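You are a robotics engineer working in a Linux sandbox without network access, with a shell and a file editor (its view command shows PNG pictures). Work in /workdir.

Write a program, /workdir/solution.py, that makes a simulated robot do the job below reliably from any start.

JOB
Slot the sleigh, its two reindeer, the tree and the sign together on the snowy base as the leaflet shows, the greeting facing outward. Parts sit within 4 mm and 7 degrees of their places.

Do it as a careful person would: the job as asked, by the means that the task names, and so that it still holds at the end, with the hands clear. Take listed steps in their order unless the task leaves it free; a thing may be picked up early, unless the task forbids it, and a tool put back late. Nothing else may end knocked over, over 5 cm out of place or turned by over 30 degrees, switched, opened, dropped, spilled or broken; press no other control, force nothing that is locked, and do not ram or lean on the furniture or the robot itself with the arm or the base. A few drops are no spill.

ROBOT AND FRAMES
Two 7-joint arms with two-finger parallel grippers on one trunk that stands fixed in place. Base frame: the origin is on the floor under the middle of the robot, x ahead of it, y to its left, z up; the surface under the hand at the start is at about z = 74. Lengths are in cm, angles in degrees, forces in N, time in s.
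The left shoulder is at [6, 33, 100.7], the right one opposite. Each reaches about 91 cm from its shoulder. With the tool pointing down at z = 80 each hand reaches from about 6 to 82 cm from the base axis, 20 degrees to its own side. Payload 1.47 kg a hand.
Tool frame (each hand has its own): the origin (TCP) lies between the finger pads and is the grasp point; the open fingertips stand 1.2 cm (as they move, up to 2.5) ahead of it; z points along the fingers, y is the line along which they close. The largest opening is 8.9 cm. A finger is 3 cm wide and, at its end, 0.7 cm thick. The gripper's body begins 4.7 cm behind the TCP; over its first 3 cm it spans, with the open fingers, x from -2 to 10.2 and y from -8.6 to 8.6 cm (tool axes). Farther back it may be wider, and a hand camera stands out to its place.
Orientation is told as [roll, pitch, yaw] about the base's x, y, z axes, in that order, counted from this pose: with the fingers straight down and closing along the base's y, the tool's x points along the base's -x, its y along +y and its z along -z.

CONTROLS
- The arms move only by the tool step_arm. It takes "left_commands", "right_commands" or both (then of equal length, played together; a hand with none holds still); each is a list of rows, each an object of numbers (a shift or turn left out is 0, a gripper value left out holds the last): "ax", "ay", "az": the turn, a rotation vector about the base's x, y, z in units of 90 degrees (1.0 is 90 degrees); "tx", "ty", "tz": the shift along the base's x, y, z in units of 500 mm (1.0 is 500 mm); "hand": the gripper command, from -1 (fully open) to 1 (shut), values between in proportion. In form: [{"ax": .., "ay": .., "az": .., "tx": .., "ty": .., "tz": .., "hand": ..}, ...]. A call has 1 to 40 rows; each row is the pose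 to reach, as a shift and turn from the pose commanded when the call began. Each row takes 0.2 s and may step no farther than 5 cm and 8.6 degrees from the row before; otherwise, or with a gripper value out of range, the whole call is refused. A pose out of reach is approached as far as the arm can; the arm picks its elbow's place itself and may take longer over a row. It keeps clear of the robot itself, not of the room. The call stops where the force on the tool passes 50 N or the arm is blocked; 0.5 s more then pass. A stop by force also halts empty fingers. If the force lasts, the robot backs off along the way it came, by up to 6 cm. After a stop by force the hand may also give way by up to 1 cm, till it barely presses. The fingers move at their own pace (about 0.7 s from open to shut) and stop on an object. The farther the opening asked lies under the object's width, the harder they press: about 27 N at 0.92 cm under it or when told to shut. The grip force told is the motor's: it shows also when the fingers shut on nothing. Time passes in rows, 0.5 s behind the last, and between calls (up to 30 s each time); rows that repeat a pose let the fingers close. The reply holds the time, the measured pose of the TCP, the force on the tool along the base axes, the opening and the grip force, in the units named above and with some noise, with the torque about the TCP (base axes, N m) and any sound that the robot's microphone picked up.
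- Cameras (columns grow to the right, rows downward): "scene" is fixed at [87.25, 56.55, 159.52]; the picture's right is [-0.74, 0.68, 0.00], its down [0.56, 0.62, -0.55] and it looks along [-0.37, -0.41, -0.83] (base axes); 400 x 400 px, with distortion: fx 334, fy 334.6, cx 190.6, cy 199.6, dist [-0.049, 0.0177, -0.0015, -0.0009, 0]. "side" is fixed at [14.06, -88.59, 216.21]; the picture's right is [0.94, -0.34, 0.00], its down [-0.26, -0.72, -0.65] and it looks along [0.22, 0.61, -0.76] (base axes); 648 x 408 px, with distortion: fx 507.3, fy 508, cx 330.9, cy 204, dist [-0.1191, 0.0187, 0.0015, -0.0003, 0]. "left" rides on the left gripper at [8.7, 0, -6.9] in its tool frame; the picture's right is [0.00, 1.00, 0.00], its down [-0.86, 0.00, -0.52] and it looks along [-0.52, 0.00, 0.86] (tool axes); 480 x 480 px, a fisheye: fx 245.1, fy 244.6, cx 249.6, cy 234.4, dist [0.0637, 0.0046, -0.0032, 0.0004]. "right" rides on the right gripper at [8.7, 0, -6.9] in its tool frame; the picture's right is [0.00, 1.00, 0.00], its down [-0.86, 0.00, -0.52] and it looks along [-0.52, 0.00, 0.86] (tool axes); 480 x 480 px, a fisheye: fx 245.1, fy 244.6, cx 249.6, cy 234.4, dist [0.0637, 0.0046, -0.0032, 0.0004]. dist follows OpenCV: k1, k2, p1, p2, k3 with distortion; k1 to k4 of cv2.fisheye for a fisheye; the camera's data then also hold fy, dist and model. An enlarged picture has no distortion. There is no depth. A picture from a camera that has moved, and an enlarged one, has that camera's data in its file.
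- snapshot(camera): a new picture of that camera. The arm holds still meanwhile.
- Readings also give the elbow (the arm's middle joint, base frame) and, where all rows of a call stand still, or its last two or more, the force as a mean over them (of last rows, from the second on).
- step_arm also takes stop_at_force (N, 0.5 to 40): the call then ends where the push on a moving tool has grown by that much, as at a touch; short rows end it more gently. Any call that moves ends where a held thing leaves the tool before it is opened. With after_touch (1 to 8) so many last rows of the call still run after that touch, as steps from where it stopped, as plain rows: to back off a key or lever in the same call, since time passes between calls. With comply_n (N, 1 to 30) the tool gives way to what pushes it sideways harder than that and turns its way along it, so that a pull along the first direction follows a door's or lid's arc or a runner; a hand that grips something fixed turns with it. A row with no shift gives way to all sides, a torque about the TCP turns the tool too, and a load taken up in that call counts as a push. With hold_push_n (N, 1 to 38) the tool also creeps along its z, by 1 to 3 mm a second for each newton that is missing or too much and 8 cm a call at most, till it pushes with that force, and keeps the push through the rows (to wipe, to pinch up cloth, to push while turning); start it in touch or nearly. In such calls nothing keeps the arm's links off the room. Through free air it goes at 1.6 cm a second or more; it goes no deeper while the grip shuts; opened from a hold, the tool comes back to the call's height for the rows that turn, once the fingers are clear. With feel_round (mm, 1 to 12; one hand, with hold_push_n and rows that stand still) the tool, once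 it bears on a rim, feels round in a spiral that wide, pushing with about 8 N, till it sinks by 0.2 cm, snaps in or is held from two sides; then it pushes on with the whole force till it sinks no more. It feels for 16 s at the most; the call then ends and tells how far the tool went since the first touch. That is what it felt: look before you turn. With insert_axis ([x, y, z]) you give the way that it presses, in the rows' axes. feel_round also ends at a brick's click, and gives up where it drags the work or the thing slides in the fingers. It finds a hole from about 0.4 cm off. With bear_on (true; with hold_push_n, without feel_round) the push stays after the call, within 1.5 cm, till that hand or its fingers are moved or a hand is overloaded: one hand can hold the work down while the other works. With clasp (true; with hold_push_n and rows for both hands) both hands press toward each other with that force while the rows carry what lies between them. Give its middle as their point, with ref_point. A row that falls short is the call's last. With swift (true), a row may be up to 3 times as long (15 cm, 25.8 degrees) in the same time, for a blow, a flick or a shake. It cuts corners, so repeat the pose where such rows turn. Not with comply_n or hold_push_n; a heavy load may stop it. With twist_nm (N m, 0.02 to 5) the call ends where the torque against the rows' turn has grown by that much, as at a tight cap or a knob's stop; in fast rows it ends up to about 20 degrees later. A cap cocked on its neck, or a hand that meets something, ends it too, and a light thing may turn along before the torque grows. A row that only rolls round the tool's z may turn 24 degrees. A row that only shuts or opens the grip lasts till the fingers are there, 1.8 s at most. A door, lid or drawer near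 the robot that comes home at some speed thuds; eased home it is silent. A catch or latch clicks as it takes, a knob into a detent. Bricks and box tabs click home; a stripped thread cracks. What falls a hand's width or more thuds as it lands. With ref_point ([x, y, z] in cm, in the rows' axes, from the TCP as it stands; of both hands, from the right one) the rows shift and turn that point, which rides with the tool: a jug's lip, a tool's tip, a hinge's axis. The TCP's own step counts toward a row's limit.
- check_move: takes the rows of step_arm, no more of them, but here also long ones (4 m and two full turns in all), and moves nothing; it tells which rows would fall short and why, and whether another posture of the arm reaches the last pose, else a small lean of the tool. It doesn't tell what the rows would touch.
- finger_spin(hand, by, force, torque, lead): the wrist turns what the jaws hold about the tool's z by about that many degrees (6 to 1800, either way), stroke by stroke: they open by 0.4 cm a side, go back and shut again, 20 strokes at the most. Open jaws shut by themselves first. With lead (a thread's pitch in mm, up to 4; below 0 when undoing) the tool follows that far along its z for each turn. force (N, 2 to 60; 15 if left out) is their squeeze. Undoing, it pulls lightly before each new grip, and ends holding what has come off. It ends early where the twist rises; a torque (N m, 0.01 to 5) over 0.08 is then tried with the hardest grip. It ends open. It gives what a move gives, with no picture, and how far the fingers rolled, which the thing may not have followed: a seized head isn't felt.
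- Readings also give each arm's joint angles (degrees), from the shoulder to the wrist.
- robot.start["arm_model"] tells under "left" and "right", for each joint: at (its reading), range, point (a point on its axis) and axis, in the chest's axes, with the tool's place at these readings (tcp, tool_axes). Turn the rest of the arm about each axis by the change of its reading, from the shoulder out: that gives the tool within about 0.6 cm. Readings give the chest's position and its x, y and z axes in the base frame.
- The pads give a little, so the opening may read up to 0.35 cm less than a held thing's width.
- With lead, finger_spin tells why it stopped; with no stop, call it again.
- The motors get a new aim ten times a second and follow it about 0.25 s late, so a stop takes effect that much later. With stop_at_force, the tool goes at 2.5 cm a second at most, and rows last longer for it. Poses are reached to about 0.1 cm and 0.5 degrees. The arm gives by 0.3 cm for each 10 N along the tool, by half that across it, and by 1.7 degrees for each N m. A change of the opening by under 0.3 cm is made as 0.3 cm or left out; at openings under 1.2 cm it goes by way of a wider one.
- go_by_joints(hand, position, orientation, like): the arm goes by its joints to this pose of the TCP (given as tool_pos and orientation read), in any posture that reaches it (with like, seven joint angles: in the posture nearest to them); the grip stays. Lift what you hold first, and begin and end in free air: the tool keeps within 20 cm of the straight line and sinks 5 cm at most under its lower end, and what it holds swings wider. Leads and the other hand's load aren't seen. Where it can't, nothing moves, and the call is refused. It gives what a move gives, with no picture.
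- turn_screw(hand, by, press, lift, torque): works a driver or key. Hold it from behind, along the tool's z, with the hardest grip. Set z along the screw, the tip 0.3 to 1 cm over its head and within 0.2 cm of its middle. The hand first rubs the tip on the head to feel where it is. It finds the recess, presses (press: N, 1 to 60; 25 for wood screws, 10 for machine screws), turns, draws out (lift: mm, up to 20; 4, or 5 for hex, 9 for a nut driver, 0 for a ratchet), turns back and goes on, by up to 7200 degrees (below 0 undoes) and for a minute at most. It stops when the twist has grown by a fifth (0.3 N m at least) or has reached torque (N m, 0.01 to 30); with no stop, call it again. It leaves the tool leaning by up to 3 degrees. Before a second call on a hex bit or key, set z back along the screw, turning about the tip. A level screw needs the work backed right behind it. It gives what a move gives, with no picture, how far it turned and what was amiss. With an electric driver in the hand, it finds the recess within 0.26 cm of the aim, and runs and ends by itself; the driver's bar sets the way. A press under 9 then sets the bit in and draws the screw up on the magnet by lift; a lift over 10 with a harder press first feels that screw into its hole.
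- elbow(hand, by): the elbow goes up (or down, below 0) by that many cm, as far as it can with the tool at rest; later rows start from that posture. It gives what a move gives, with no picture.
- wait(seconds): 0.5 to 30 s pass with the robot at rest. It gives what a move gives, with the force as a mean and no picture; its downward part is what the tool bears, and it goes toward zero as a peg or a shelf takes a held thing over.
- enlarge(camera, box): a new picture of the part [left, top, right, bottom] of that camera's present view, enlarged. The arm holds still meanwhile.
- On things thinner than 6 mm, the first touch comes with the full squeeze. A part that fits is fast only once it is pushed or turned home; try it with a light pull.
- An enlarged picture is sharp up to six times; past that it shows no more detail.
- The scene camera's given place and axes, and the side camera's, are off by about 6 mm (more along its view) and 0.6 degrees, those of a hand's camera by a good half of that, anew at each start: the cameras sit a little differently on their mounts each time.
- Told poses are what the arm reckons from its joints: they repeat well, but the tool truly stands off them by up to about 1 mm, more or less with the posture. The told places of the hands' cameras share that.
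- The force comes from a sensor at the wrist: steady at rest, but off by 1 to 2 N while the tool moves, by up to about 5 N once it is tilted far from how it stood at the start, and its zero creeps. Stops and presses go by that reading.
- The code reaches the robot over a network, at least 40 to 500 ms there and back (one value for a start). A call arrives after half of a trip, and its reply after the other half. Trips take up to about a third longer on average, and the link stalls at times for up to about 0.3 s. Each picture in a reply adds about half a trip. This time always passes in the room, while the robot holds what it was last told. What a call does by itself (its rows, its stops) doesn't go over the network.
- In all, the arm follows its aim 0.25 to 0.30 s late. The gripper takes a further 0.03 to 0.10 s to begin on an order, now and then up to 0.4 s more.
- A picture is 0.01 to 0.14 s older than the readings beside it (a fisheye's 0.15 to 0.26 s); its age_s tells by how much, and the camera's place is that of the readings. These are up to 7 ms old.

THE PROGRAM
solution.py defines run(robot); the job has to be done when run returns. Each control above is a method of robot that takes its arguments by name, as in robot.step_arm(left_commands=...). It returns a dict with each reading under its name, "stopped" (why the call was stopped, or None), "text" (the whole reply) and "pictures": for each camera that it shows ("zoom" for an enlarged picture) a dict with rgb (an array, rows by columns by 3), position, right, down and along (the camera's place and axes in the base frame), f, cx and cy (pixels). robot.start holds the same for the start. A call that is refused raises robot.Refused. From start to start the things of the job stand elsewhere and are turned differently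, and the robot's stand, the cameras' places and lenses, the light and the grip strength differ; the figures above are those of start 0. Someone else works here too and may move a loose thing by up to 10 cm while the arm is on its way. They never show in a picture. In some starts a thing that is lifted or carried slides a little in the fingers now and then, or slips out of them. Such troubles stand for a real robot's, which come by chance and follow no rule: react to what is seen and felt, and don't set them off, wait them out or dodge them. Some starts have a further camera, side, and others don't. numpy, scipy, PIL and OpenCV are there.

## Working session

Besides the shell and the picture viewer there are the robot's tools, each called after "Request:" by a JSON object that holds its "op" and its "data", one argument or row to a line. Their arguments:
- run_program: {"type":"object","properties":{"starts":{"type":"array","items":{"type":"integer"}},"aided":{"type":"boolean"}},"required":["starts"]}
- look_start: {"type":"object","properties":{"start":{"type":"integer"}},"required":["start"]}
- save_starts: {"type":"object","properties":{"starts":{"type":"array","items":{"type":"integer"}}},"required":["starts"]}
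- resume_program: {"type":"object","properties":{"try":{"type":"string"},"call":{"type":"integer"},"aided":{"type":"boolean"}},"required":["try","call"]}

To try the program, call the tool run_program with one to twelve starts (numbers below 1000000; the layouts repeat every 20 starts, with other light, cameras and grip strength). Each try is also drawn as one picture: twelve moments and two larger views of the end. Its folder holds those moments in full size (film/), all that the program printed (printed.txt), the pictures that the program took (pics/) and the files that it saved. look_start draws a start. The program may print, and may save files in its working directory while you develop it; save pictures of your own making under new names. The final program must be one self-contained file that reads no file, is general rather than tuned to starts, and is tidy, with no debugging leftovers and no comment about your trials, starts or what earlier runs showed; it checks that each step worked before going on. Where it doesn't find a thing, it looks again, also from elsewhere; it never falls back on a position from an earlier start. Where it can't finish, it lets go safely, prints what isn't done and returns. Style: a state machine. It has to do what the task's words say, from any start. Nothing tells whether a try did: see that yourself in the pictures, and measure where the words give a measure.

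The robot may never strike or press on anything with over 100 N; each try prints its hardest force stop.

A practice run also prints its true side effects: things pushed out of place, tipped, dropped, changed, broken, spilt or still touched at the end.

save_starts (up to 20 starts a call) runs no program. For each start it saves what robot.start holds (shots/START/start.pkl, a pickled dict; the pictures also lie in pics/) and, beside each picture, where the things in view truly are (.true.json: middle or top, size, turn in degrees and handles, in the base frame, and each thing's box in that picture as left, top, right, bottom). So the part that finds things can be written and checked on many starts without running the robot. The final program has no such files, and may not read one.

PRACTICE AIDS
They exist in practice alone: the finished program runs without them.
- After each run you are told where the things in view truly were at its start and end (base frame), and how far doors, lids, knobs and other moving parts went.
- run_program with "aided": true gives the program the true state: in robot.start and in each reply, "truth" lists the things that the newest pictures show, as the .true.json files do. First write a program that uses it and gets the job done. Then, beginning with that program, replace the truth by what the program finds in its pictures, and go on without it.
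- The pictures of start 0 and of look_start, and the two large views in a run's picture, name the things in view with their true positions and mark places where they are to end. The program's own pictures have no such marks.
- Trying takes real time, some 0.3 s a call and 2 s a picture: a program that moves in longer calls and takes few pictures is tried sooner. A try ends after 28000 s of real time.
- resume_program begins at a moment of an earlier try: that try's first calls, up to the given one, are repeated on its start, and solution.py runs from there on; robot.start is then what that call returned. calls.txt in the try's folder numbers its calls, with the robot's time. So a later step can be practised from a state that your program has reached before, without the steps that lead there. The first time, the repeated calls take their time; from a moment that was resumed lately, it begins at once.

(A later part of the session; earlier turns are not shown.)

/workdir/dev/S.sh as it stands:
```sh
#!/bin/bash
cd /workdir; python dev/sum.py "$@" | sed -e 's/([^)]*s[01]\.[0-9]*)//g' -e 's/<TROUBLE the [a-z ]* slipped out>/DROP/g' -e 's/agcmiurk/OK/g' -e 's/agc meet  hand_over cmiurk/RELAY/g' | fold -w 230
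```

Request:
{"op": "run_program", "data": {
  "starts": [120,122,123,125,126,129],
  "aided": true
}}

```text
start 120: the program ran to its end; ended at 2109 s after 808 calls; force stops 0; side effects: sl tree low on the floor; picture: runs/030_start120/film.png
truly, at the start (base frame, cm): snowy base middle [53.9, 12.2, 74.8], turned -1.0 degrees; sleigh wall middle [62.7, 43.4, 80.5], turned -96.0 degrees; seat bearer middle [45.7, 50.3, 76.5], turned -96.0 degrees; sleigh wall middle [67.1, 43.0, 80.5], turned -96.0 degrees; seat bearer middle [44.7, 40.4, 76.5], turned -96.0 degrees; sleigh backrest middle [54.4, 49.5, 78.1], turned -96.0 degrees; sleigh dashboard middle [53.4, 39.5, 77.3], turned -96.0 degrees; sleigh seat middle [41.2, -14.6, 76.3], turned -104.0 degrees; short tree half middle [58.8, 49.0, 79.6], turned -96.0 degrees; tall tree half middle [57.8, 39.1, 80.3], turned -96.0 degrees; tree star middle [48.9, 38.2, 77.2], turned -96.0 degrees; greeting sign middle [50.0, 48.9, 76.8], turned -96.0 degrees; reindeer body middle [57.5, -15.0, 77.9], turned -104.0 degrees; reindeer leg piece middle [49.7, -9.6, 78.2], turned -104.0 degrees; reindeer leg piece middle [48.0, -16.4, 78.2], turned -104.0 degrees; antler piece middle [53.0, -14.5, 77.6], turned -104.0 degrees
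truly, at the end (base frame, cm): snowy base middle [44.4, 6.6, 74.8], turned 1.0 degrees; sleigh wall middle [42.4, 9.1, 79.9], turned 1.0 degrees; seat bearer middle [40.0, 6.5, 78.9], turned -89.0 degrees; sleigh wall middle [42.5, 4.1, 79.9], turned 1.0 degrees; seat bearer middle [44.0, 6.6, 78.9], turned -89.0 degrees; sleigh backrest middle [37.0, 6.4, 82.1], turned 91.0 degrees; sleigh dashboard middle [46.8, 6.6, 80.6], turned -89.0 degrees; sleigh seat middle [42.0, 6.5, 79.8], turned 1.0 degrees; short tree half middle [22.7, 55.1, 0.1], turned 57.0 degrees; tall tree half middle [57.8, 39.1, 80.3], turned -96.0 degrees; tree star middle [48.8, 38.2, 77.2], turned -96.0 degrees; greeting sign middle [42.4, 0.9, 76.2], turned 1.0 degrees; reindeer body middle [57.7, 3.8, 81.1], turned 1.0 degrees; reindeer leg piece middle [55.2, 3.8, 77.6], turned -89.0 degrees; reindeer leg piece middle [58.4, 3.9, 77.6], turned -89.0 degrees; antler piece middle [60.1, 3.9, 84.3], turned 91.0 degrees
Trouble: the bearer slipped out
Trouble: the backrest slipped out
Trouble: the backrest slipped out
Trouble: the body slipped out
Trouble: stopped in row 5 (left hand): the force on the tool changed by as much as was asked; the commanded pose now lies on the row's line, as far along as the tool got
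Trouble: the short tree slipped out
Trouble: the sign slipped out
Trouble: the body slipped out
Trouble: the antlers slipped out
Not done: short tree, tall tree, star

start 122: the program ran to its end; ended at 4465 s after 1370 calls; force stops 0; side effects: none; picture: runs/030_start122/film.png
truly, at the start (base frame, cm): snowy base middle [60.6, 12.4, 74.8], turned 11.0 degrees; sleigh wall middle [71.5, 48.9, 80.5], turned -89.0 degrees; seat bearer middle [53.8, 53.9, 76.5], turned -89.0 degrees; sleigh wall middle [75.9, 49.0, 80.5], turned -89.0 degrees; seat bearer middle [53.9, 43.9, 76.5], turned -89.0 degrees; sleigh backrest middle [62.6, 54.0, 78.1], turned -89.0 degrees; sleigh dashboard middle [62.7, 44.0, 77.3], turned -89.0 degrees; sleigh seat middle [51.8, -15.6, 76.3], turned -100.0 degrees; short tree half middle [67.0, 54.0, 79.6], turned -89.0 degrees; tall tree half middle [67.1, 44.0, 80.3], turned -89.0 degrees; tree star middle [58.4, 42.1, 77.2], turned -89.0 degrees; greeting sign middle [58.2, 52.9, 76.8], turned -89.0 degrees; reindeer body middle [68.1, -14.8, 77.9], turned -100.0 degrees; reindeer leg piece middle [60.0, -9.9, 78.2], turned -100.0 degrees; reindeer leg piece middle [58.8, -16.8, 78.2], turned -100.0 degrees; antler piece middle [63.6, -14.6, 77.6], turned -100.0 degrees
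truly, at the end (base frame, cm): snowy base middle [48.2, 5.1, 74.8], turned -7.0 degrees; sleigh wall middle [46.5, 7.8, 79.9], turned -8.0 degrees; seat bearer middle [43.8, 5.7, 78.9], turned -98.0 degrees; sleigh wall middle [45.9, 2.9, 79.9], turned -8.0 degrees; seat bearer middle [47.8, 5.1, 78.9], turned -98.0 degrees; sleigh backrest middle [40.8, 6.1, 82.1], turned 82.0 degrees; sleigh dashboard middle [50.6, 4.8, 80.6], turned -98.0 degrees; sleigh seat middle [45.8, 5.4, 79.8], turned -8.0 degrees; short tree half middle [33.3, 8.4, 79.0], turned -7.0 degrees; tall tree half middle [33.3, 8.4, 80.6], turned -97.0 degrees; tree star middle [33.3, 8.4, 85.3], turned 173.0 degrees; greeting sign middle [45.3, -0.3, 76.2], turned -8.0 degrees; reindeer body middle [60.9, 0.3, 81.1], turned -7.0 degrees; reindeer leg piece middle [58.4, 0.7, 77.6], turned -97.0 degrees; reindeer leg piece middle [61.5, 0.3, 77.6], turned -97.0 degrees; antler piece middle [63.3, 0.0, 84.3], turned -97.0 degrees
Trouble: the bearer slipped out
Trouble: the seat slipped out
Trouble: the backrest slipped out
Trouble: the leg slipped out
Trouble: the body slipped out
Trouble: the antlers slipped out
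Trouble: the short tree slipped out
Trouble: the tall tree slipped out
Trouble: the right arm did not get there
Trouble: the star slipped out
Trouble: the bearer slipped out
Trouble: the star slipped out
Trouble: the sign slipped out
All parts are in place.

start 123: the program ran to its end; ended at 1536 s after 699 calls; force stops 0; side effects: none; picture: runs/030_start123/film.png
truly, at the start (base frame, cm): snowy base middle [61.8, 0.8, 74.8], turned -44.0 degrees; sleigh wall middle [65.7, 32.5, 80.5], turned -91.0 degrees; seat bearer middle [48.2, 38.1, 76.5], turned -91.0 degrees; sleigh wall middle [70.1, 32.4, 80.5], turned -91.0 degrees; seat bearer middle [48.0, 28.1, 76.5], turned -91.0 degrees; sleigh backrest middle [57.0, 37.9, 78.1], turned -91.0 degrees; sleigh dashboard middle [56.8, 27.9, 77.3], turned -91.0 degrees; sleigh seat middle [48.6, -33.5, 76.3], turned -87.0 degrees; short tree half middle [61.4, 37.8, 79.6], turned -91.0 degrees; tall tree half middle [61.2, 27.8, 80.3], turned -91.0 degrees; tree star middle [52.4, 26.2, 77.2], turned -91.0 degrees; greeting sign middle [52.6, 37.0, 76.8], turned -91.0 degrees; reindeer body middle [64.3, -29.0, 77.9], turned -87.0 degrees; reindeer leg piece middle [55.3, -26.1, 78.2], turned -87.0 degrees; reindeer leg piece middle [55.7, -33.1, 78.2], turned -87.0 degrees; antler piece middle [59.9, -29.9, 77.6], turned -87.0 degrees
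truly, at the end (base frame, cm): snowy base middle [53.3, 1.8, 74.8], turned -43.0 degrees; sleigh wall middle [53.5, 4.9, 79.9], turned -43.0 degrees; seat bearer middle [50.1, 4.7, 78.9], turned 47.0 degrees; sleigh wall middle [50.1, 1.3, 79.9], turned -43.0 degrees; seat bearer middle [53.0, 2.0, 78.9], turned -133.0 degrees; sleigh backrest middle [47.9, 6.8, 82.1], turned -133.0 degrees; sleigh dashboard middle [55.0, 0.1, 80.6], turned -133.0 degrees; sleigh seat middle [51.6, 3.4, 79.8], turned -43.0 degrees; short tree half middle [43.1, 13.2, 79.0], turned -43.0 degrees; tall tree half middle [43.1, 13.2, 80.6], turned -133.0 degrees; tree star middle [43.1, 13.2, 85.3], turned 137.0 degrees; greeting sign middle [47.8, -0.9, 76.2], turned -43.0 degrees; reindeer body middle [61.0, -9.6, 81.1], turned -44.0 degrees; reindeer leg piece middle [59.1, -7.8, 77.6], turned -133.0 degrees; reindeer leg piece middle [61.4, -10.0, 77.6], turned -133.0 degrees; antler piece middle [62.8, -11.4, 84.2], turned -134.0 degrees
Trouble: the bearer slipped out
Trouble: the seat slipped out
Trouble: the backrest slipped out
Trouble: the dashboard slipped out
Trouble: the body slipped out
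Trouble: the star slipped out
All parts are in place.

start 125: the program ran to its end; ended at 2195 s after 777 calls; force stops 0; side effects: none; picture: runs/030_start125/film.png
truly, at the start (base frame, cm): snowy base middle [52.0, -4.3, 74.8], turned 72.0 degrees; sleigh wall middle [69.8, 28.9, 80.5], turned -101.0 degrees; seat bearer middle [53.5, 37.3, 76.5], turned -101.0 degrees; sleigh wall middle [74.1, 28.0, 80.5], turned -101.0 degrees; seat bearer middle [51.6, 27.5, 76.5], turned -101.0 degrees; sleigh backrest middle [62.1, 35.6, 78.1], turned -101.0 degrees; sleigh dashboard middle [60.2, 25.8, 77.3], turned -101.0 degrees; sleigh seat middle [52.2, -40.0, 76.3], turned -81.0 degrees; short tree half middle [66.4, 34.8, 79.6], turned -101.0 degrees; tall tree half middle [64.6, 25.0, 80.3], turned -101.0 degrees; tree star middle [55.6, 24.9, 77.2], turned -101.0 degrees; greeting sign middle [57.6, 35.5, 76.8], turned -101.0 degrees; reindeer body middle [67.4, -34.0, 77.9], turned -81.0 degrees; reindeer leg piece middle [58.2, -32.0, 78.2], turned -81.0 degrees; reindeer leg piece middle [59.3, -38.9, 78.2], turned -81.0 degrees; antler piece middle [63.2, -35.3, 77.6], turned -81.0 degrees
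truly, at the end (base frame, cm): snowy base middle [52.0, -4.3, 74.8], turned 72.0 degrees; sleigh wall middle [48.9, -5.5, 79.9], turned 72.0 degrees; seat bearer middle [50.6, -8.5, 78.9], turned 162.0 degrees; sleigh wall middle [53.7, -7.0, 79.9], turned 72.0 degrees; seat bearer middle [51.8, -4.7, 78.9], turned 162.0 degrees; sleigh backrest middle [49.7, -11.4, 82.1], turned 162.0 degrees; sleigh dashboard middle [52.7, -2.0, 80.6], turned 162.0 degrees; sleigh seat middle [51.2, -6.6, 79.8], turned -108.0 degrees; short tree half middle [45.9, -18.3, 79.0], turned 72.0 degrees; tall tree half middle [45.9, -18.3, 80.6], turned 161.0 degrees; tree star middle [45.9, -18.3, 85.3], turned -108.0 degrees; greeting sign middle [56.7, -8.2, 76.2], turned 72.0 degrees; reindeer body middle [58.9, 7.4, 81.1], turned 72.0 degrees; reindeer leg piece middle [58.1, 4.9, 77.6], turned -18.0 degrees; reindeer leg piece middle [59.1, 8.0, 77.6], turned -18.0 degrees; antler piece middle [59.7, 9.6, 84.3], turned -18.0 degrees
Trouble: the wall slipped out
Trouble: the wall slipped out
Trouble: the seat slipped out
Trouble: the seat slipped out
Trouble: the leg slipped out
Trouble: the body slipped out
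Trouble: the short tree slipped out
Trouble: the sign slipped out
All parts are in place.

start 126: the program crashed; ended at 4099 s after 1450 calls; force stops 1, the hardest at 50 N; side effects: sl deer0 on the floor; picture: runs/030_start126/film.png
truly, at the start (base frame, cm): snowy base middle [65.3, 6.0, 74.8], turned -162.0 degrees; sleigh wall middle [75.8, 44.6, 80.5], turned -78.0 degrees; seat bearer middle [57.5, 46.1, 76.5], turned -78.0 degrees; sleigh wall middle [80.1, 45.5, 80.5], turned -78.0 degrees; seat bearer middle [59.5, 36.3, 76.5], turned -78.0 degrees; sleigh backrest middle [66.1, 47.9, 78.1], turned -78.0 degrees; sleigh dashboard middle [68.2, 38.1, 77.3], turned -78.0 degrees; sleigh seat middle [57.9, -25.8, 76.3], turned -71.0 degrees; short tree half middle [70.4, 48.8, 79.6], turned -78.0 degrees; tall tree half middle [72.5, 39.0, 80.3], turned -78.0 degrees; tree star middle [64.2, 35.4, 77.2], turned -78.0 degrees; greeting sign middle [62.0, 46.0, 76.8], turned -78.0 degrees; reindeer body middle [71.8, -17.2, 77.9], turned -71.0 degrees; reindeer leg piece middle [62.3, -16.8, 78.2], turned -71.0 degrees; reindeer leg piece middle [64.6, -23.5, 78.2], turned -71.0 degrees; antler piece middle [67.8, -19.2, 77.6], turned -71.0 degrees
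truly, at the end (base frame, cm): snowy base middle [52.4, 4.4, 74.8], turned 167.0 degrees; sleigh wall middle [53.8, 1.5, 79.9], turned 167.0 degrees; seat bearer middle [56.7, 3.4, 78.9], turned -102.0 degrees; sleigh wall middle [54.9, 6.4, 79.9], turned 167.0 degrees; seat bearer middle [52.8, 4.3, 78.9], turned -102.0 degrees; sleigh backrest middle [59.6, 2.8, 82.1], turned -102.0 degrees; sleigh dashboard middle [50.1, 4.9, 80.6], turned -102.0 degrees; sleigh seat middle [54.8, 3.8, 79.8], turned -13.0 degrees; short tree half middle [67.0, -0.3, 79.0], turned 168.0 degrees; tall tree half middle [67.0, -0.3, 80.6], turned -102.0 degrees; tree star middle [66.9, -0.3, 85.3], turned -12.0 degrees; greeting sign middle [55.7, 11.1, 75.4], turned 167.0 degrees; reindeer body middle [27.6, -9.1, 0.1], turned -110.0 degrees; reindeer leg piece middle [42.6, 9.6, 77.6], turned -103.0 degrees; reindeer leg piece middle [39.5, 10.3, 77.6], turned -103.0 degrees; antler piece middle [64.7, -19.3, 77.6], turned -71.0 degrees
Trouble: the wall slipped out
Trouble: the bearer slipped out
Trouble: the bearer slipped out
Trouble: the bearer slipped out
Trouble: the left arm did not get there
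Trouble: the bearer slipped out
Trouble: the seat slipped out
Trouble: the dashboard slipped out
Trouble: the body slipped out
Trouble: the star slipped out
Trouble: the bearer slipped out
Trouble: the sign slipped out
call cap

start 129: the program ran to its end; ended at 2323 s after 878 calls; force stops 0; side effects: sl tree low on the floor; picture: runs/030_start129/film.png
truly, at the start (base frame, cm): snowy base middle [59.3, 12.9, 74.8], turned 19.0 degrees; sleigh wall middle [65.2, 48.4, 80.5], turned -58.0 degrees; seat bearer middle [47.5, 43.5, 76.5], turned -58.0 degrees; sleigh wall middle [69.0, 50.7, 80.5], turned -58.0 degrees; seat bearer middle [52.8, 35.0, 76.5], turned -58.0 degrees; sleigh backrest middle [55.0, 48.2, 78.1], turned -58.0 degrees; sleigh dashboard middle [60.3, 39.7, 77.3], turned -58.0 degrees; sleigh seat middle [59.7, -19.5, 76.3], turned -93.0 degrees; short tree half middle [58.8, 50.5, 79.6], turned -58.0 degrees; tall tree half middle [64.0, 42.0, 80.3], turned -58.0 degrees; tree star middle [57.5, 35.8, 77.2], turned -58.0 degrees; greeting sign middle [51.8, 45.0, 76.8], turned -58.0 degrees; reindeer body middle [75.8, -16.7, 77.9], turned -93.0 degrees; reindeer leg piece middle [67.2, -12.9, 78.2], turned -93.0 degrees; reindeer leg piece middle [66.8, -19.9, 78.2], turned -93.0 degrees; antler piece middle [71.4, -17.1, 77.6], turned -93.0 degrees
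truly, at the end (base frame, cm): snowy base middle [47.0, 0.0, 74.8], turned 1.0 degrees; sleigh wall middle [45.0, 2.5, 79.9], turned 1.0 degrees; seat bearer middle [42.6, 0.0, 78.9], turned -89.0 degrees; sleigh wall middle [45.1, -2.5, 79.9], turned 1.0 degrees; seat bearer middle [46.6, 0.0, 78.9], turned -89.0 degrees; sleigh backrest middle [39.6, 0.0, 82.1], turned -89.0 degrees; sleigh dashboard middle [49.4, 0.1, 80.6], turned -89.0 degrees; sleigh seat middle [44.7, 0.0, 79.8], turned 0.0 degrees; short tree half middle [27.6, 20.0, 0.1], turned -52.0 degrees; tall tree half middle [64.0, 41.9, 80.3], turned -58.0 degrees; tree star middle [57.4, 35.8, 77.2], turned -58.0 degrees; greeting sign middle [44.9, -5.7, 76.2], turned 1.0 degrees; reindeer body middle [60.3, -2.8, 81.1], turned 1.0 degrees; reindeer leg piece middle [57.7, -2.8, 77.6], turned -89.0 degrees; reindeer leg piece middle [60.9, -2.8, 77.6], turned -89.0 degrees; antler piece middle [62.7, -2.8, 84.3], turned -90.0 degrees
Trouble: the bearer slipped out
Trouble: the seat slipped out
Trouble: the backrest slipped out
Trouble: the leg slipped out
Trouble: the leg slipped out
Trouble: the antlers slipped out
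Trouble: the short tree slipped out
Trouble: the sign slipped out
Not done: short tree, tall tree, star
```

```bash
cd /workdir; for r in 120 129; do echo == $r; grep -E "slabs" runs/030_start$r/log.txt | tail -1 | cut -c1-200; n=$(grep -n "TROUBLE the short tree slipped" runs/030_start$r/log.txt | head -1 | cut -d: -f1); sed -n "$((n-14)),$((n))p" runs/030_start$r/log.txt | grep -v " fit " | cut -c1-200; done; echo == 126;  grep -E "slabs" runs/030_start126/log.txt | tail -1 | cut -c1-200; n=$(grep -n "TROUBLE the body slipped" runs/030_start126/log.txt | head -1 | cut -d: -f1); sed -n "$((n-14)),$((n))p" runs/030_start126/log.txt | grep -v " fit " | cut -c1-200
```

```text
== 120
2108.6 slabs [array([44.5 ,  6.57, 75.49,  0.77]), array([ 56.11,  44.22,  75.32, -96.05]), array([  50.37,  -17.05,   75.37, -104.2 ])] 20.0
1215.4    left 6  [58.73 49.05 87.26] tilt 0 j [ 40  49 -74 102  50  70  35] r66 w 1.27 F [-0.4  0.8  0.3]  
1219.2    left 16 {'stop_at_force': 5} [58.75 49.08 82.63] tilt 0 j [ 38  51 -69 104  54  65  34] r66 w 1.27 F [-0.2  0.8  0.1]  
1220.2    left 1  [58.75 49.08 82.63] tilt 0 j [ 38  51 -69 104  54  65  34] r66 w 0.28 F [-0.1  0.7  0.2]  
1221.8    left 5  [58.77 49.08 84.13] tilt 0 j [ 39  50 -70 104  52  66  34] r66 w 0.28 F [-0.3  0.9 -0.1]  
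1221.8 CARRY ('short tree', 15) #489
1227.0    left 23  [29.18  6.96 95.84] tilt 0 j [ 149   59 -120  137   48   86    7] r49 w 0.28 F [-0.2  0.7  0.1]  
1227.0    TRUE short tree [ 0. -0.  0.] [29.1, 7.0, 92.8] -179.0 90 [88.5, 97.1] model 88.5 97.0
1227.0 AIM ('short tree', 15) #492
1228.9    left 3  [28.71  6.78 95.69] tilt 6 j [ 147   55 -120  135   48   89    6] r44 w 0.28 F [-0.2  0.8  0. ] err [ 12.1   2.8 137.6] [ 2.  -5.8  0.2] 
1229.9    left 1  [28.7   6.77 95.7 ] tilt 6 j [ 147   55 -120  135   48   89    6] r44 w 1.27 F [-0.3  0.7  0.2] err [ 12.2   2.8 137.7] [ 2.  -5.8  0.1] ['heard: thud, thud']
1230.9    left 1  [28.7   6.77 95.7 ] tilt 6 j [ 147   55 -120  135   48   89    6] r44 w 0.0 F [-0.2  0.8  0.2] err [ 12.2   2.8 137.7] [ 2.  -5.8  0.1] ['heard: thud, thud']
1230.9 TROUBLE the short tree slipped out
== 129
2314.0 slabs [array([47.1 , -0.03, 75.56,  0.62]), array([ 59.52,  45.05,  75.34, -58.49]), array([ 69.1 , -20.02,  75.37, -92.32])] 25.0
1817.5    left 7  [58.74 50.54 87.35] tilt 0 j [-23  22   5 104  -2  54 105] r103 w 1.32 F [ 0.1 -0.1 -0.3]  
1821.6    left 16 {'stop_at_force': 5} [58.78 50.54 82.63] tilt 0 j [-22  26   4 107  -2  47 105] r103 w 1.32 F [ 0.2 -0.2 -0.4]  
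1822.8    left 1  [58.77 50.53 82.65] tilt 0 j [-22  26   4 107  -2  48 105] r103 w 0.29 F [-0.1 -0.1  0. ]  
1824.6    left 5  [58.74 50.55 84.12] tilt 0 j [-22  24   4 106  -2  49 105] r103 w 0.29 F [ 0.4 -0.1 -0.7]  
1824.6 CARRY ('short tree', 15) #701
1831.2    left 28  [31.85  1.27 95.84] tilt 0 j [ 14 -13  35 130   9  62  44] r50 w 0.29 F [ 0.5  0.2 -0.5]  
1831.2    TRUE short tree [ 0. -0.  0.] [31.8, 1.3, 92.8] -180.0 90 [88.5, 97.1] model 88.5 97.0
1831.2 AIM ('short tree', 15) #704
1834.2    left 4  [32.04  1.59 93.61] tilt 12 j [ 14 -20  38 142   6  45  49] r62 w 0.29 F [ 0.3 -0.2 -0.4] err [-18.   -0.7 117.8] [ 2.2 12.8 -0.2] 
1836.0    left 1  [32.06  1.58 93.61] tilt 12 j [ 14 -20  38 142   6  45  49] r62 w 1.27 F [ 0.4 -0.2 -0.5] err [-18.2  -0.6 117.8] [ 2.2 12.8 -0.2] ['heard: thud, thud']
1837.3    left 1  [32.07  1.58 93.61] tilt 12 j [ 14 -20  38 142   6  45  49] r62 w 0.0 F [ 0.4 -0.2 -0.3] err [-18.3  -0.6 117.8] [ 2.2 12.8 -0.2] 
1837.3 TROUBLE the short tree slipped out
== 126
3741.0 slabs [array([ 52.43,   4.44,  75.59, 167.11]), array([ 63.83,  43.39,  75.38, -78.99]), array([ 63.55, -22.96,  75.43, -71.26])] 30.0
1551.2    right 7  [ 71.93 -18.12  84.12] tilt 0 j [  20   50  -13   65   11   66 -102] r-96 w 1.29 F [-0.3 -1.1 -0.5]  
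1554.6    right 14 {'stop_at_force': 5} [ 71.97 -18.15  80.16] tilt 0 j [  20   53  -12   67   11   62 -102] r-96 w 1.29 F [-0.7 -0.8 -0.3]  
1555.8    right 1  [ 71.97 -18.16  80.17] tilt 0 j [  20   53  -12   67   11   62 -102] r-96 w 0.28 F [-0.8 -0.9 -0.3]  
1557.5    right 5  [ 71.99 -18.15  81.78] tilt 0 j [  22   52  -14   66   13   63 -102] r-96 w 0.28 F [-0.1 -1.1 -0.4]  
1557.5 CARRY ('body', 11) #604
1562.8    right 23  [41.16  9.38 92.15] tilt 0 j [ 70  19 -22 102   8  61  31] r36 w 0.28 F [-0.2 -1.1 -0.1]  
1562.8    TRUE body [-0.  -0.1 -0.1] [42.0, 9.7, 89.9] -166.0 90 [87.3, 92.5] model 87.4 92.6
1562.8 AIM ('body', 11) #607
1565.0    right 4  [40.91  8.83 88.45] tilt 2 j [ 73  22 -24 105   8  57  32] r37 w 0.28 F [-0.1 -0.8 -0.4] err [ 3.4  6.5 53.1] [2.7 0.5 0. ] 
1566.0    right 1  [40.91  8.83 88.48] tilt 2 j [ 73  21 -24 105   8  57  32] r37 w 1.29 F [-0.1 -0.7 -0.3] err [ 3.4  6.5 53.4] [2.6 0.5 0. ] 
1567.0    right 1  [40.91  8.83 88.48] tilt 2 j [ 73  21 -24 105   8  57  32] r37 w 0.0 F [-0.1 -0.8 -0.3] err [ 3.4  6.5 53.4] [2.6 0.5 0. ] ['heard: thud']
1567.0 TROUBLE the body slipped out
```

```bash
cd /workdir && dev/S.sh 030_start126 | sed -e 's/\[[a-z ]* [-0-9. ]* s[01]\.[0-9]*\]//g' | head -30;  dev/S.sh 030_start122 | sed -e 's/\[[a-z ]* [-0-9. ]* s[01]\.[0-9]*\]//g'| head -24; dev/S.sh 030_start120 | sed -e 's/\[[a-z ]* [-0-9. ]* s[01]\.[0-9]*\]//g'| head -12
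```

```text
030_start126  | : stretch  survey  calibrate  calibrate  | wall0: draw_rack OK | wall1: draw_rack  draw_base  | wall0:u lift ccmcmiuFiurk | wall1:agcmDROP seek {[59.98 11.19 76.36] slope 5 on base} tow  seek {[60.01 11.51 76.41] s
lope 7 on base} tow  seek {[59.92 11.59 76.41] slope 7 on base} tow  seek {[59.88 11.7 76.41] slope 7 on base}{left w 5.10 relay tilt 21}RELAY | beare2:agcmDROP seek {[60.01 12.13 78.86] slope 88 on base}{left w 0.30 relay tilt 10
}agc meet DROP seek {[60.02 12.11 78.85] slope 89 on base}{left w 0.30 relay tilt 3}agc meet  put_down  seek {[42.6 28.23 75.12] slope 89 on None}{left w 0.30 direct tilt 0}OK | beare3:agcDROP seek {[54.41 36.7 76.26] slope 0 on l
eft rack}{left w 6.60 relay tilt 0}agc meet  hand_over c<TROUBLE the left arm did not get there> recover cmDROP seek {[56.4 10.27 79.86] slope 89 on base}{left w 0.30 direct tilt 0}agiurk | seat4:agcDROP seek {[58.88 -3.02 74.15] 
slope 0 on None} seek {[58.88 -3.21 74.15] slope 0 on None}{left w 5.60 direct tilt 0}OK | backr5:agcmiuFiurk | dashb6:agcmDROP seek {[53.9 9.58 78.96] slope 87 on base}{left w 0.30 rela
y tilt 2}RELAY | leg7:agcmiuFiurk | leg8:OK. | leg10:OK | body11:agcmDROP seek {[ 71.29 -17.36 77.8 ] slope 75 on right rack} seek  give_up  recover  | body12: draw_rack OK | antle14:OK.. | star17:agcmDROP seek {[63.05 12.47 75.73
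] slope 0 on base} tow  make_room  | dashb6: seek {[53.26 9.49 80.52] slope 89 on base}{right w 0.30 direct tilt 1}agc put_down  | backr5: seek {[
62.8 11.89 81.95] slope 89 on base}{left w 0.30 direct tilt 0}agc put_down  | seat4: seek {[57.89 10.57 79.64] slope 6 on base}{right w 5.60 direct tilt 6}agc put_down  | beare3: seek {[55.99 10.15 78.86] slope 89 on base}{right w
 0.30 direct tilt 1}agc put_down  | beare2: seek {[59.88 11.14 78.85] slope 89 on base}{left w 0.30 direct tilt 0}agc put_down  | wall1: seek {[56.93 12.96 79.85] slope 89 on base}{right w 0.30 direct tilt 0}agc put_down  | star17
: seek {[63.05 12.47 75.76] slope 0 on base}{left w 3.83 relay tilt 0}agc put_down  | antle14: seek {[39.58 2.33 84.31] slope 85 on base} seek {[39.47 2.68 84.15] slope 86 on base}{right w 0.30 direct tilt 3}agiurk | wall1: seek {
[ 49.67 -14.49 75.21] slope 9 on None}{left w 5.10 relay tilt 9}RELAY | beare2: seek {[38.97 43.06 75.14] slope 89 on None}{left w 0.30 direct tilt 0}OK | beare3: seek {[ 38.99 -22.83 75.02] slope 89 on None}{right w 0.30 direct t
ilt 0}agcDROP seek {[ 41.37 -17.46 75.22] slope 87 on None}{right w 0.30 direct tilt 2}OK | seat4: seek {[59.05 -5.08 74.15] slope 0 on None}{right w 5.60 direct tilt 0} tow  seek {[59.05 -5.08 74.15] slope 0 on None}{right w 5.60
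 direct tilt 0}agcmiuFiurk | backr5: seek {[43.06 27.04 76.76] slope 89 on None} | antle14: seek {[39.2 2.73 84.14] slope 87 on base}{left w 0
.30 direct tilt 28}agiurk | backr5: seek {[43.08 27.01 76.74] slope 89 on None}{left w 0.30 direct tilt 0}OK | dashb6: seek {[42.9 -9.5 74.15] slope 0 on None}{left w 6.60 relay tilt 0}RELAY | star17: seek {[58.04 24.02 74.15] slo
pe 0 on None}{left w 3.83 relay tilt 0} draw_base  | leg7: lift cmiurk | antle14: seek {[34.53 5.11 84.09] slope 81 on base}{right w 0.30 direc
t tilt 28}agiurk | star17: seek {[58.08 24.02 74.15] slope 0 on None}{left w 3.83 relay tilt 0}RELAY | sign18:agc read mDROP seek {[54.87 8.94 75.76] slope 0 on base} tow  seek {[55.7 11.13 75.34] slope 70 on None} tow  

030_start122  | : stretch  survey  calibrate  calibrate . | wall1: draw_rack  draw_base  | wall0:uiuiurk. | beare2:agcDROP seek {[43.24 23.17 74.15] slope 0 on None}{right w 6.60 relay tilt 0}RELAY. | seat4:agcDROP seek {[45.09 -9
.51 74.15] slope 0 on None} seek {[45.17 -9.54 74.15] slope 0 on None}{left w 4.60 relay tilt 0}agc meet  hand_over cmiuFiuiuFiuFiurk | backr5:agcmDROP seek {[40.82 5.57 83.93] slope 82 on base}{left w 0.30 direct tilt 8}agiuF lif
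t cmiurk. | leg7:agcmiuFiurk | leg8:agcDROP seek {[ 58.85 -16.73 78.09] slope 88 on right rack}{right w 0.30 direct tilt 1}OK | leg9:OK | leg10:OK. | body12:agcmDROP seek {[76. 3.77 75.84] slope 89 on None} seek {[75.96 3.75 75.95
] slope 89 on None}{right w 0.30 relay tilt 27}RELAY. | antle14:agcmDROP seek {[63.3 26.19 77.22] slope 89 on None} seek {[63.22 26.21 77.01] slope 89 on None}{left w 0.30 relay tilt 0}RELAY | short15:agcDROP seek {[47.83 15.7 74.
15] slope 0 on None} seek {[47.83 15.73 74.15] slope 0 on None}{right w 4.39 relay tilt 0}agc meet  hand_over cmiuFiurk | tall 16:agcDROP seek {[36.35 11.99 80.74] slope 89 on base}{right w 0.30 direct tilt 0}a<TROUBLE the right a
rm did not get there> recover {right w 0.30 direct tilt 0}agcmiuFiurk | star17:agcmDROP seek {[40.38 5.44 75.78] slope 0 on base} tow  make_room  | dashb6: seek [antle -0.00 -0.52 -0.16 
3.9 -0.7 0.7 s0.94]{[50.17 4.09 80.47] slope 89 on base}{right w 0.30 direct tilt 0}agc put_down  | backr5: seek {[40.44 5.64 81.98] slope 89 on base}{left w 0.30 direct tilt 0}agc put_down  | seat4: seek {[45.33 4.87 79.72] slope
 1 on base}{left w 5.60 direct tilt 1}agc put_down  | beare3: seek {[47.37 4.56 78.83] slope 89 on base}{right w 0.30 direct tilt 0}agc put_down  | beare2: seek {[43.32 5.18 79. ] slope 89 on base}{left w 0.30 direct tilt 0}agc pu
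t_down  | wall1: seek {[45.31 2.3 79.96] slope 89 on base}{left w 0.30 direct tilt 0}agc put_down  | star17: seek {[40.29 5.47 75.88] slope 0 on base}{left w 3.83 relay tilt 0}agc put_down  | antle14: seek {[65.58 4.81 84.08] slop
e 84 on base}{left w 0.30 direct tilt 5}agiurk | wall1: seek {[47.13 19.25 74.15] slope 0 on None} seek {[47.15 19.25 74.15] slope 0 on None}{left w 5.10 relay tilt 19}RELAY | beare2: seek {[41.44 36.77 75.12] slope 89 on None}{le
ft w 0.30 direct tilt 0}OK | beare3: seek {[ 37.47 -13.19 75.02] slope 89 on None}{right w 0.30 direct tilt 0}agcDROP seek {[ 37.24 -13.94 75.1 ] slope 89 on None}{right w 0.30 direct tilt 0}OK | seat4: seek {[37.43 48.79 74.15] s
lope 0 on None}{left w 5.60 direct tilt 0} tow  seek {[38.4 46.5 74.15] slope 0 on None}{left w 5.60 direct tilt 0}OK | backr5: seek {[52.74 25.65 74.15] slope 0 on None}{left w 6.60 relay tilt 0}RELAY | dashb6: seek {[37.62 25.09
 74.15] slope 0 on None}{right w 6.60 relay tilt 0}agc meet  hand_over cmiuFiu{side 0.36}rk | star17: seek {[61.31 17.69 74.15] slope 0 on None}{left w 3.83 relay tilt 0}agc meet DROP seek {[62.03 14.94 74.15] slope 0 on None}{lef
t w 3.83 relay tilt 0}RELAY | sign18:agcDROP seek {[48.11 9.59 75.76] slope 0 on base} tow  seek {[48.4 12.48 75.42] slope 89 on None}{left w 0.30 relay tilt 0}agc meet  hand_over c read miuFiurk | : inspect  restore  restore  fin
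ish  

030_start120  | : stretch  survey  calibrate  calibrate  | wall0:agcmiuFiuiuFiurk | wall1: draw_base  | wall0: lift cmiurk.. | beare3:agcDROP seek {[43.89 5.75 78.82] slope 90 on base}. | backr5:agcDROP seek {[38.48 15.12 75. ] sl
ope 14 on None}{left w 4.77 relay tilt 14}agc meet  hand_over cmDROP seek {[36.9 5.92 83.76] slope 84 on base}{left w 0.30 direct tilt 6}agiurk.... | leg10:OK | body11:agcDROP seek {[ 59.78 -14.18 77.5 ] slope 30 on right rack} to
w  seek {[ 61.22 -13.7 76.18] slope 13 on right rack} tow  seek {[ 61.04 -13.87 76.14] slope 13 on right rack} tow <TROUBLE stopped in row 5 (left hand): the force on th> recover  seek {[ 61.29 -14.01 76.14] slope 13 on right rack
} tow  postpone  | body12:a seek {[ 59.32 -25.98 78.25] slope 89 on right rack}{right w 0.30 direct tilt 37}OK | antle14:a seek {[63.51 -9.94 76.95] slope 89 on None}{right w 0.30 relay tilt 25}RELAY | short15:agcmDROP seek  give_
up  recover  | sign18:agcDROP seek {[42.37 -0.49 76.86] slope 67 on base}{left w 0.30 direct tilt 22}agc read miuFiurk | body11: seek {[ 61.32 -14.02 76.14] slope 13 on right rack}{left w 3.16 relay tilt 13}agc meet  put_down  see
k {[40.03 28.43 74.15] slope 0 on None}{left w 2.43 relay tilt 0}agc meet  hand_over cmDROP seek {[57.71 3.91 80.93] slope 90 on base} | antle13:agcmDROP seek {[63.48 0.23 75.59] slope 40 on base} tow  seek {[64.08 -0.89 75.06] sl
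ope 25 on None} seek {[64.1 -0.97 75.05] slope 24 on None}{right w 3.42 relay tilt 24}RELAY | : inspect  restore  finish  
```

```bash
cd /workdir && grep -n -i "passed\|50 N\|blocked" runs/030_start*/log.txt | cut -c1-260 | head; grep -n "did not get there" runs/030_start*/log.txt | cut -c1-200; grep -n "stopped" runs/030_start126/log.txt | grep -v FORCE | cut -c1-250 | head
```

```text
runs/030_start126/log.txt:2987:3274.4    left 12 {'stop_at_force': 18} [59.02 -4.62 76.77] tilt 0 j [ 19  52  23  78 -22  55 -97] r-108 w 0.0 F [-0.6  0.   1.6]  ['stops so far: 1, the hardest at 50 N', 'stopped in row 3 (left hand): the force on the tool pass
runs/030_start126/log.txt:2988:3275.6    left 3  [58.98 -4.66 78.26] tilt 0 j [ 19  50  23  78 -21  57 -97] r-108 w 0.0 F [-0.1 -0.3  0.3]  ['stops so far: 1, the hardest at 50 N']
runs/030_start126/log.txt:2992:3282.9    left 33  [41.9  32.61 97.79] tilt 0 j [ -7 -22   7 137   3  65  14] r16 w 0.0 F [ 0.1 -0.2  0.1]  ['stops so far: 1, the hardest at 50 N']
runs/030_start126/log.txt:2993:3286.3    left 14  [ 34.03  49.99 101.03] tilt 0 j [-31 -29   0 137   0  72  59] r58 w 0.0 F [ 0.1 -0.3  0.2]  ['stops so far: 1, the hardest at 50 N']
runs/030_start126/log.txt:2994:3290.4    right 17  [59.16 -5.78 93.2 ] tilt 0 j [-108  -45  115   85   41   77   86] r109 w 8.88 F [-0.6 -1.5  0.8]  ['stops so far: 1, the hardest at 50 N']
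runs/030_start126/log.txt:2995:3294.2    right 15  [59.85 -5.16 93.18] tilt 0 j [-116  -39  128   83   31   74   17] r34 w 8.88 F [-0.3 -1.5  0.4]  ['stops so far: 1, the hardest at 50 N']
runs/030_start126/log.txt:2996:3295.8    right 4  [ 59.82  -5.18 101.06] tilt 0 j [-118  -37  126   72   29   85   19] r34 w 8.88 F [-0.7 -1.3  0.3]  ['stops so far: 1, the hardest at 50 N']
runs/030_start126/log.txt:2997:3299.2    right go_by_joints  [ 34.02 -49.99 101.01] tilt 0 j [-29 -29  -2 137  -1  72  60] r58 w 8.88 F [-0.5 -1.3  0.4]  ['stops so far: 1, the hardest at 50 N']
runs/030_start126/log.txt:2998:3305.5    right 28  [59.44 -4.35 93.26] tilt 0 j [ 11  30  22  85 -12  68 -28] r-34 w 8.88 F [-0.3 -1.5  0.8]  ['stops so far: 1, the hardest at 50 N']
runs/030_start126/log.txt:2999:3309.3    right 15  [58.47 -4.61 93.16] tilt 0 j [  1  30  35  87 -18  68 -98] r-109 w 8.88 F [ 0.  -1.7  0.6]  ['stops so far: 1, the hardest at 50 N']
runs/030_start122/log.txt:1779:2092.0 TROUBLE the right arm did not get there
runs/030_start126/log.txt:697: 921.1 TROUBLE the left arm did not get there
493: 660.0    left 8  [60.06 11.47 90.5 ] tilt 10 j [  0  21  21 104   2  50 -60] r-63 w 0.0 F [0.2 0.  0.3]  ['stopped in row 4 (left hand): the held thing left the tool; the comman']
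634: 814.9    left 16  [53.96 36.34 87.71] tilt 0 j [-21   9  18 122  -3  49 -80] r-83 w 0.0 F [0.  0.1 0.2]  ['stopped in row 5 (left hand): the held thing left the tool; the comman']
922:1222.8    left 2 {'feel_round': 3} [63.29 11.63 84.84] tilt 0 j [ -7  40  36  89 -25  60 -41] r-55 w 0.31 F [0.  0.  1.2] err [1.2 0.1 0.1] [-0.1  0.2 -0. ] ['the left tool went since the first touch: [0.0, -0.05, -1.49]', 'stopped in row 2 (left
2830:3115.1    right 20  [ 44.28 -11.78  92.02] tilt 0 j [ 29  -3   0 128  -1  55 105] r104 w 0.0 F [-0.2 -1.4  0.7]  ['heard: thud', 'stopped in row 12 (right hand): the held thing left the tool; the comm']
2987:3274.4    left 12 {'stop_at_force': 18} [59.02 -4.62 76.77] tilt 0 j [ 19  52  23  78 -22  55 -97] r-108 w 0.0 F [-0.6  0.   1.6]  ['stops so far: 1, the hardest at 50 N', 'stopped in row 3 (left hand): the force on the tool passed its limit a']
```

```bash
cd /workdir && sed -n 2945,2989p runs/030_start126/log.txt | grep -v " fit " | cut -c1-300; grep -n "hold_push_n\": 6\|hold_push_n.: 6" runs/030_start126/calls.txt | tail -3 | cut -c1-300; sed -n 1770,1780p runs/030_start122/log.txt | grep -v " fit "| cut -c1-220; sed -n 688,700p runs/030_start126/log.txt | grep -v " fit "| cut -c1-220
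```

```text
3188.0    TRUE bearer [-0.2 -0.   0.1] [55.9, 10.2, 78.9] -76.0 90 [77.7, 80.1] model 77.6 80.0
3188.0 RELEASE ('bearer', 3) #1144
3189.4    right 1  [55.8  10.69 81.36] tilt 0 j [ 30  49  17  72 -15  61 124] r116 w 1.29 F [-0.5 -1.5  0.6]  
3192.4    right 11  [49.05  8.9  91.06] tilt 0 j [ 27  30  22  88 -12  65 127] r119 w 1.29 F [-0.4 -1.6  0.8]  
3192.4 CHECK ('bearer', 3) #1146
3192.4    TRUE bearer [-0.1 -0.   0.1] [55.9, 10.1, 78.9] -76.0 90 [77.7, 80.0] model 77.7 80.0
3192.4 CHOOSE ('bearer', 3) #1148
3192.4 SEEK ('seat', 4) #1148
3199.5    left 27  [ 30.64  33.88 104.11] tilt 13 j [  5 -61  -5 153  -5  75 -18] r-23 w 8.88 F [-0.3 -0.7  0.2]  
3204.2    left 20  [ 33.99  50.08 100.92] tilt 0 j [-32 -30   0 138   0  72  58] r58 w 8.88 F [ 0.  -0.3  0.2]  
3206.4    right 8  [59.11 -5.72 93.25] tilt 0 j [ 14  27  16  88  -8  66 114] r109 w 8.88 F [-0.6 -1.6  0.4]  
3210.2    right 15  [59.78 -5.04 93.19] tilt 0 j [  6  31  29  84 -16  69  44] r34 w 8.88 F [-0.8 -1.5  0.5]  
3213.8    right 14  [59.37 -4.26 93.2 ] tilt 0 j [ -1  34  40  84 -22  70 -21] r-34 w 8.88 F [-0.2 -1.5  0.4]  
3217.7    right 15  [58.39 -4.42 93.19] tilt 0 j [-11  38  54  86 -31  72 -91] r-109 w 8.88 F [-0.7 -1.5  0.3]  
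3217.7    cpu 6 s
3217.7    TRUE seat [-0.   0.2 -0.1] [59.0, -4.9, 74.1] 16.0 0 [74.0, 74.3] model 74.0 74.3
3217.7    found [59.05 -5.08 74.15] slope 0 up [-0. -0.  1.] on None
3217.7 CHOOSE ('seat', 4) #1158
3217.7    plan right w 5.60 direct at [-0.   -0.    1.97] z [ 0.  0. -1.] y [-1.  0.  0.] tilt 0
3217.7 TOW ('seat', 4) #1158
3253.8    right 27  [ 41.31 -36.26  98.68] tilt 0 j [-50 -30  38 136  19  70  -1] r15 w 8.88 F [-0.7 -1.3  0.2]  
3257.1    right 13  [ 33.98 -50.04 100.98] tilt 0 j [-72 -36  33 136  19  76  40] r58 w 8.88 F [-0.6 -1.1  0.8]  
3263.2    left 27  [51.02 12.7  94.19] tilt 0 j [  9   6  16 114  -2  60 -44] r-45 w 0.0 F [-0.2 -0.6  0. ]  
3266.6    left 14  [58.98 -4.62 91.01] tilt 0 j [ 19  42  26  70 -18  72 -99] r-107 w 0.0 F [-0.1 -0.4  0.2]  
3268.6    left 7  [58.92 -4.58 83.08] tilt 0 j [ 19  46  24  77 -20  62 -98] r-108 w 0.0 F [-0.2 -0.6  0. ]  
3273.2    left 20 {'stop_at_force': 5} [58.98 -4.59 76.82] tilt 0 j [ 19  51  23  78 -22  55 -97] r-108 w 0.0 F [-0.1 -0.5  0.4]  
3274.4    left 12 {'stop_at_force': 18} [59.02 -4.62 76.77] tilt 0 j [ 19  52  23  78 -22  55 -97] r-108 w 0.0 F [-0.6  0.   1.6]  ['stops so far: 1, the hardest at 50 N', 'stopped in row 3 (left hand): the force on the tool passed its limit a']
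3275.6    left 3  [58.98 -4.66 78.26] tilt 0 j [ 19  50  23  78 -21  57 -97] r-108 w 0.0 F [-0.1 -0.3  0.3]  ['stops so far: 1, the hardest at 50 N']
3275.6    cpu 33 s
2059.6    found [36.35 11.99 80.74] slope 89 up [-0.  0.  1.] on base
2059.6 CHOOSE ('tall tree', 16) #691
2059.6    cpu 6 s
2059.6    plan right w 0.30 direct at [-0.    0.   10.42] z [ 0. -0. -1.] y [-0.  1. -0.] tilt 0
2059.6 APPROACH ('tall tree', 16) #691
2080.1    left 26  [34.66 36.87 98.32] tilt 0 j [-81 -68  48 143  44  94 -44] r1 w 8.9 F [-0.3 -0.5  0.3]  
2084.1    left 15  [ 33.98  50.03 100.98] tilt 0 j [-115  -67   52  132   47  100   11] r58 w 8.9 F [-0.2 -0.9 -0.2]  
2090.6    right 27  [32.14  6.21 92.16] tilt 0 j [ 14   4  43 121  -4  56  -5] r-7 w 1.31 F [ 0.  -1.   0.1]  
2092.0    right 5  [32.15  6.16 92.15] tilt 0 j [ 14   4  43 121  -4  56  -5] r-7 w 1.31 F [ 0.  -1.  -0.1]  
2092.0 TROUBLE the right arm did not get there
2092.0    TRUE tall tree [-0.  0. -0.] [36.4, 12.0, 80.7] -98.0 90 [75.6, 85.7] model 75.7 85.7
 895.8    left 1  [49.89 28.08 92.63] tilt 44 j [ -26    4   13  126   46   69 -125] r-121 w 7.64 F [-0.6 -0.8  0.1]  
 898.6    left 11  [ 49.92  36.4  101.21] tilt 44 j [ -32    4    7  112   39   87 -122] r-117 w 7.64 F [-0.3 -0.9  0. ]  
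 904.7    left 27  [ 36.24  48.07 101.02] tilt 6 j [-49 -26  16 133  12  76  27] r33 w 7.64 F [0.1 0.2 0.3]  
 906.6    left 6  [ 34.01  49.99 100.96] tilt 0 j [-56 -32  20 137  11  73  49] r59 w 7.64 F [0.5 0.2 0.4]  
 906.6    TRUE bearer [ 0.1 -0.   0.1] [49.9, 26.7, 91.3] -178.0 44 [90.3, 92.3] model 90.3 92.1
 906.6 CARRY ('bearer', 3) #334
 911.5    right 21  [56.48 10.07 91.7 ] tilt 0 j [-107  -65  104   59   62   92  -87] r-63 w 0.28 F [-0.4 -0.8  0.2]  
 917.4    left 26  [ 29.65  27.17 105.5 ] tilt 19 j [  3 -67   9 154   6  74 -56] r-41 w 8.88 F [0.1 0.  0. ]  
 921.1    left 21  [ 27.32  14.67 107.92] tilt 30 j [  34  -60   16  150   -7   67 -103] r-80 w 8.88 F [ 0.1 -0.1 -0.1]  
 921.1 TROUBLE the left arm did not get there
 921.1    TRUE bearer [ -0.1   4.1 -10.3] [60.3, 11.1, 78.9] -76.0 90 [77.7, 80.0] model 88.0 90.3
 921.1 RECOVER ('bearer', 3) #337
 925.1    left go_by_joints  [ 34.01  50.02 101.72] tilt 0 j [-30 -30  -2 136  -1  73  59] r58 w 8.88 F [-0.2  0.2  0.4]  
```

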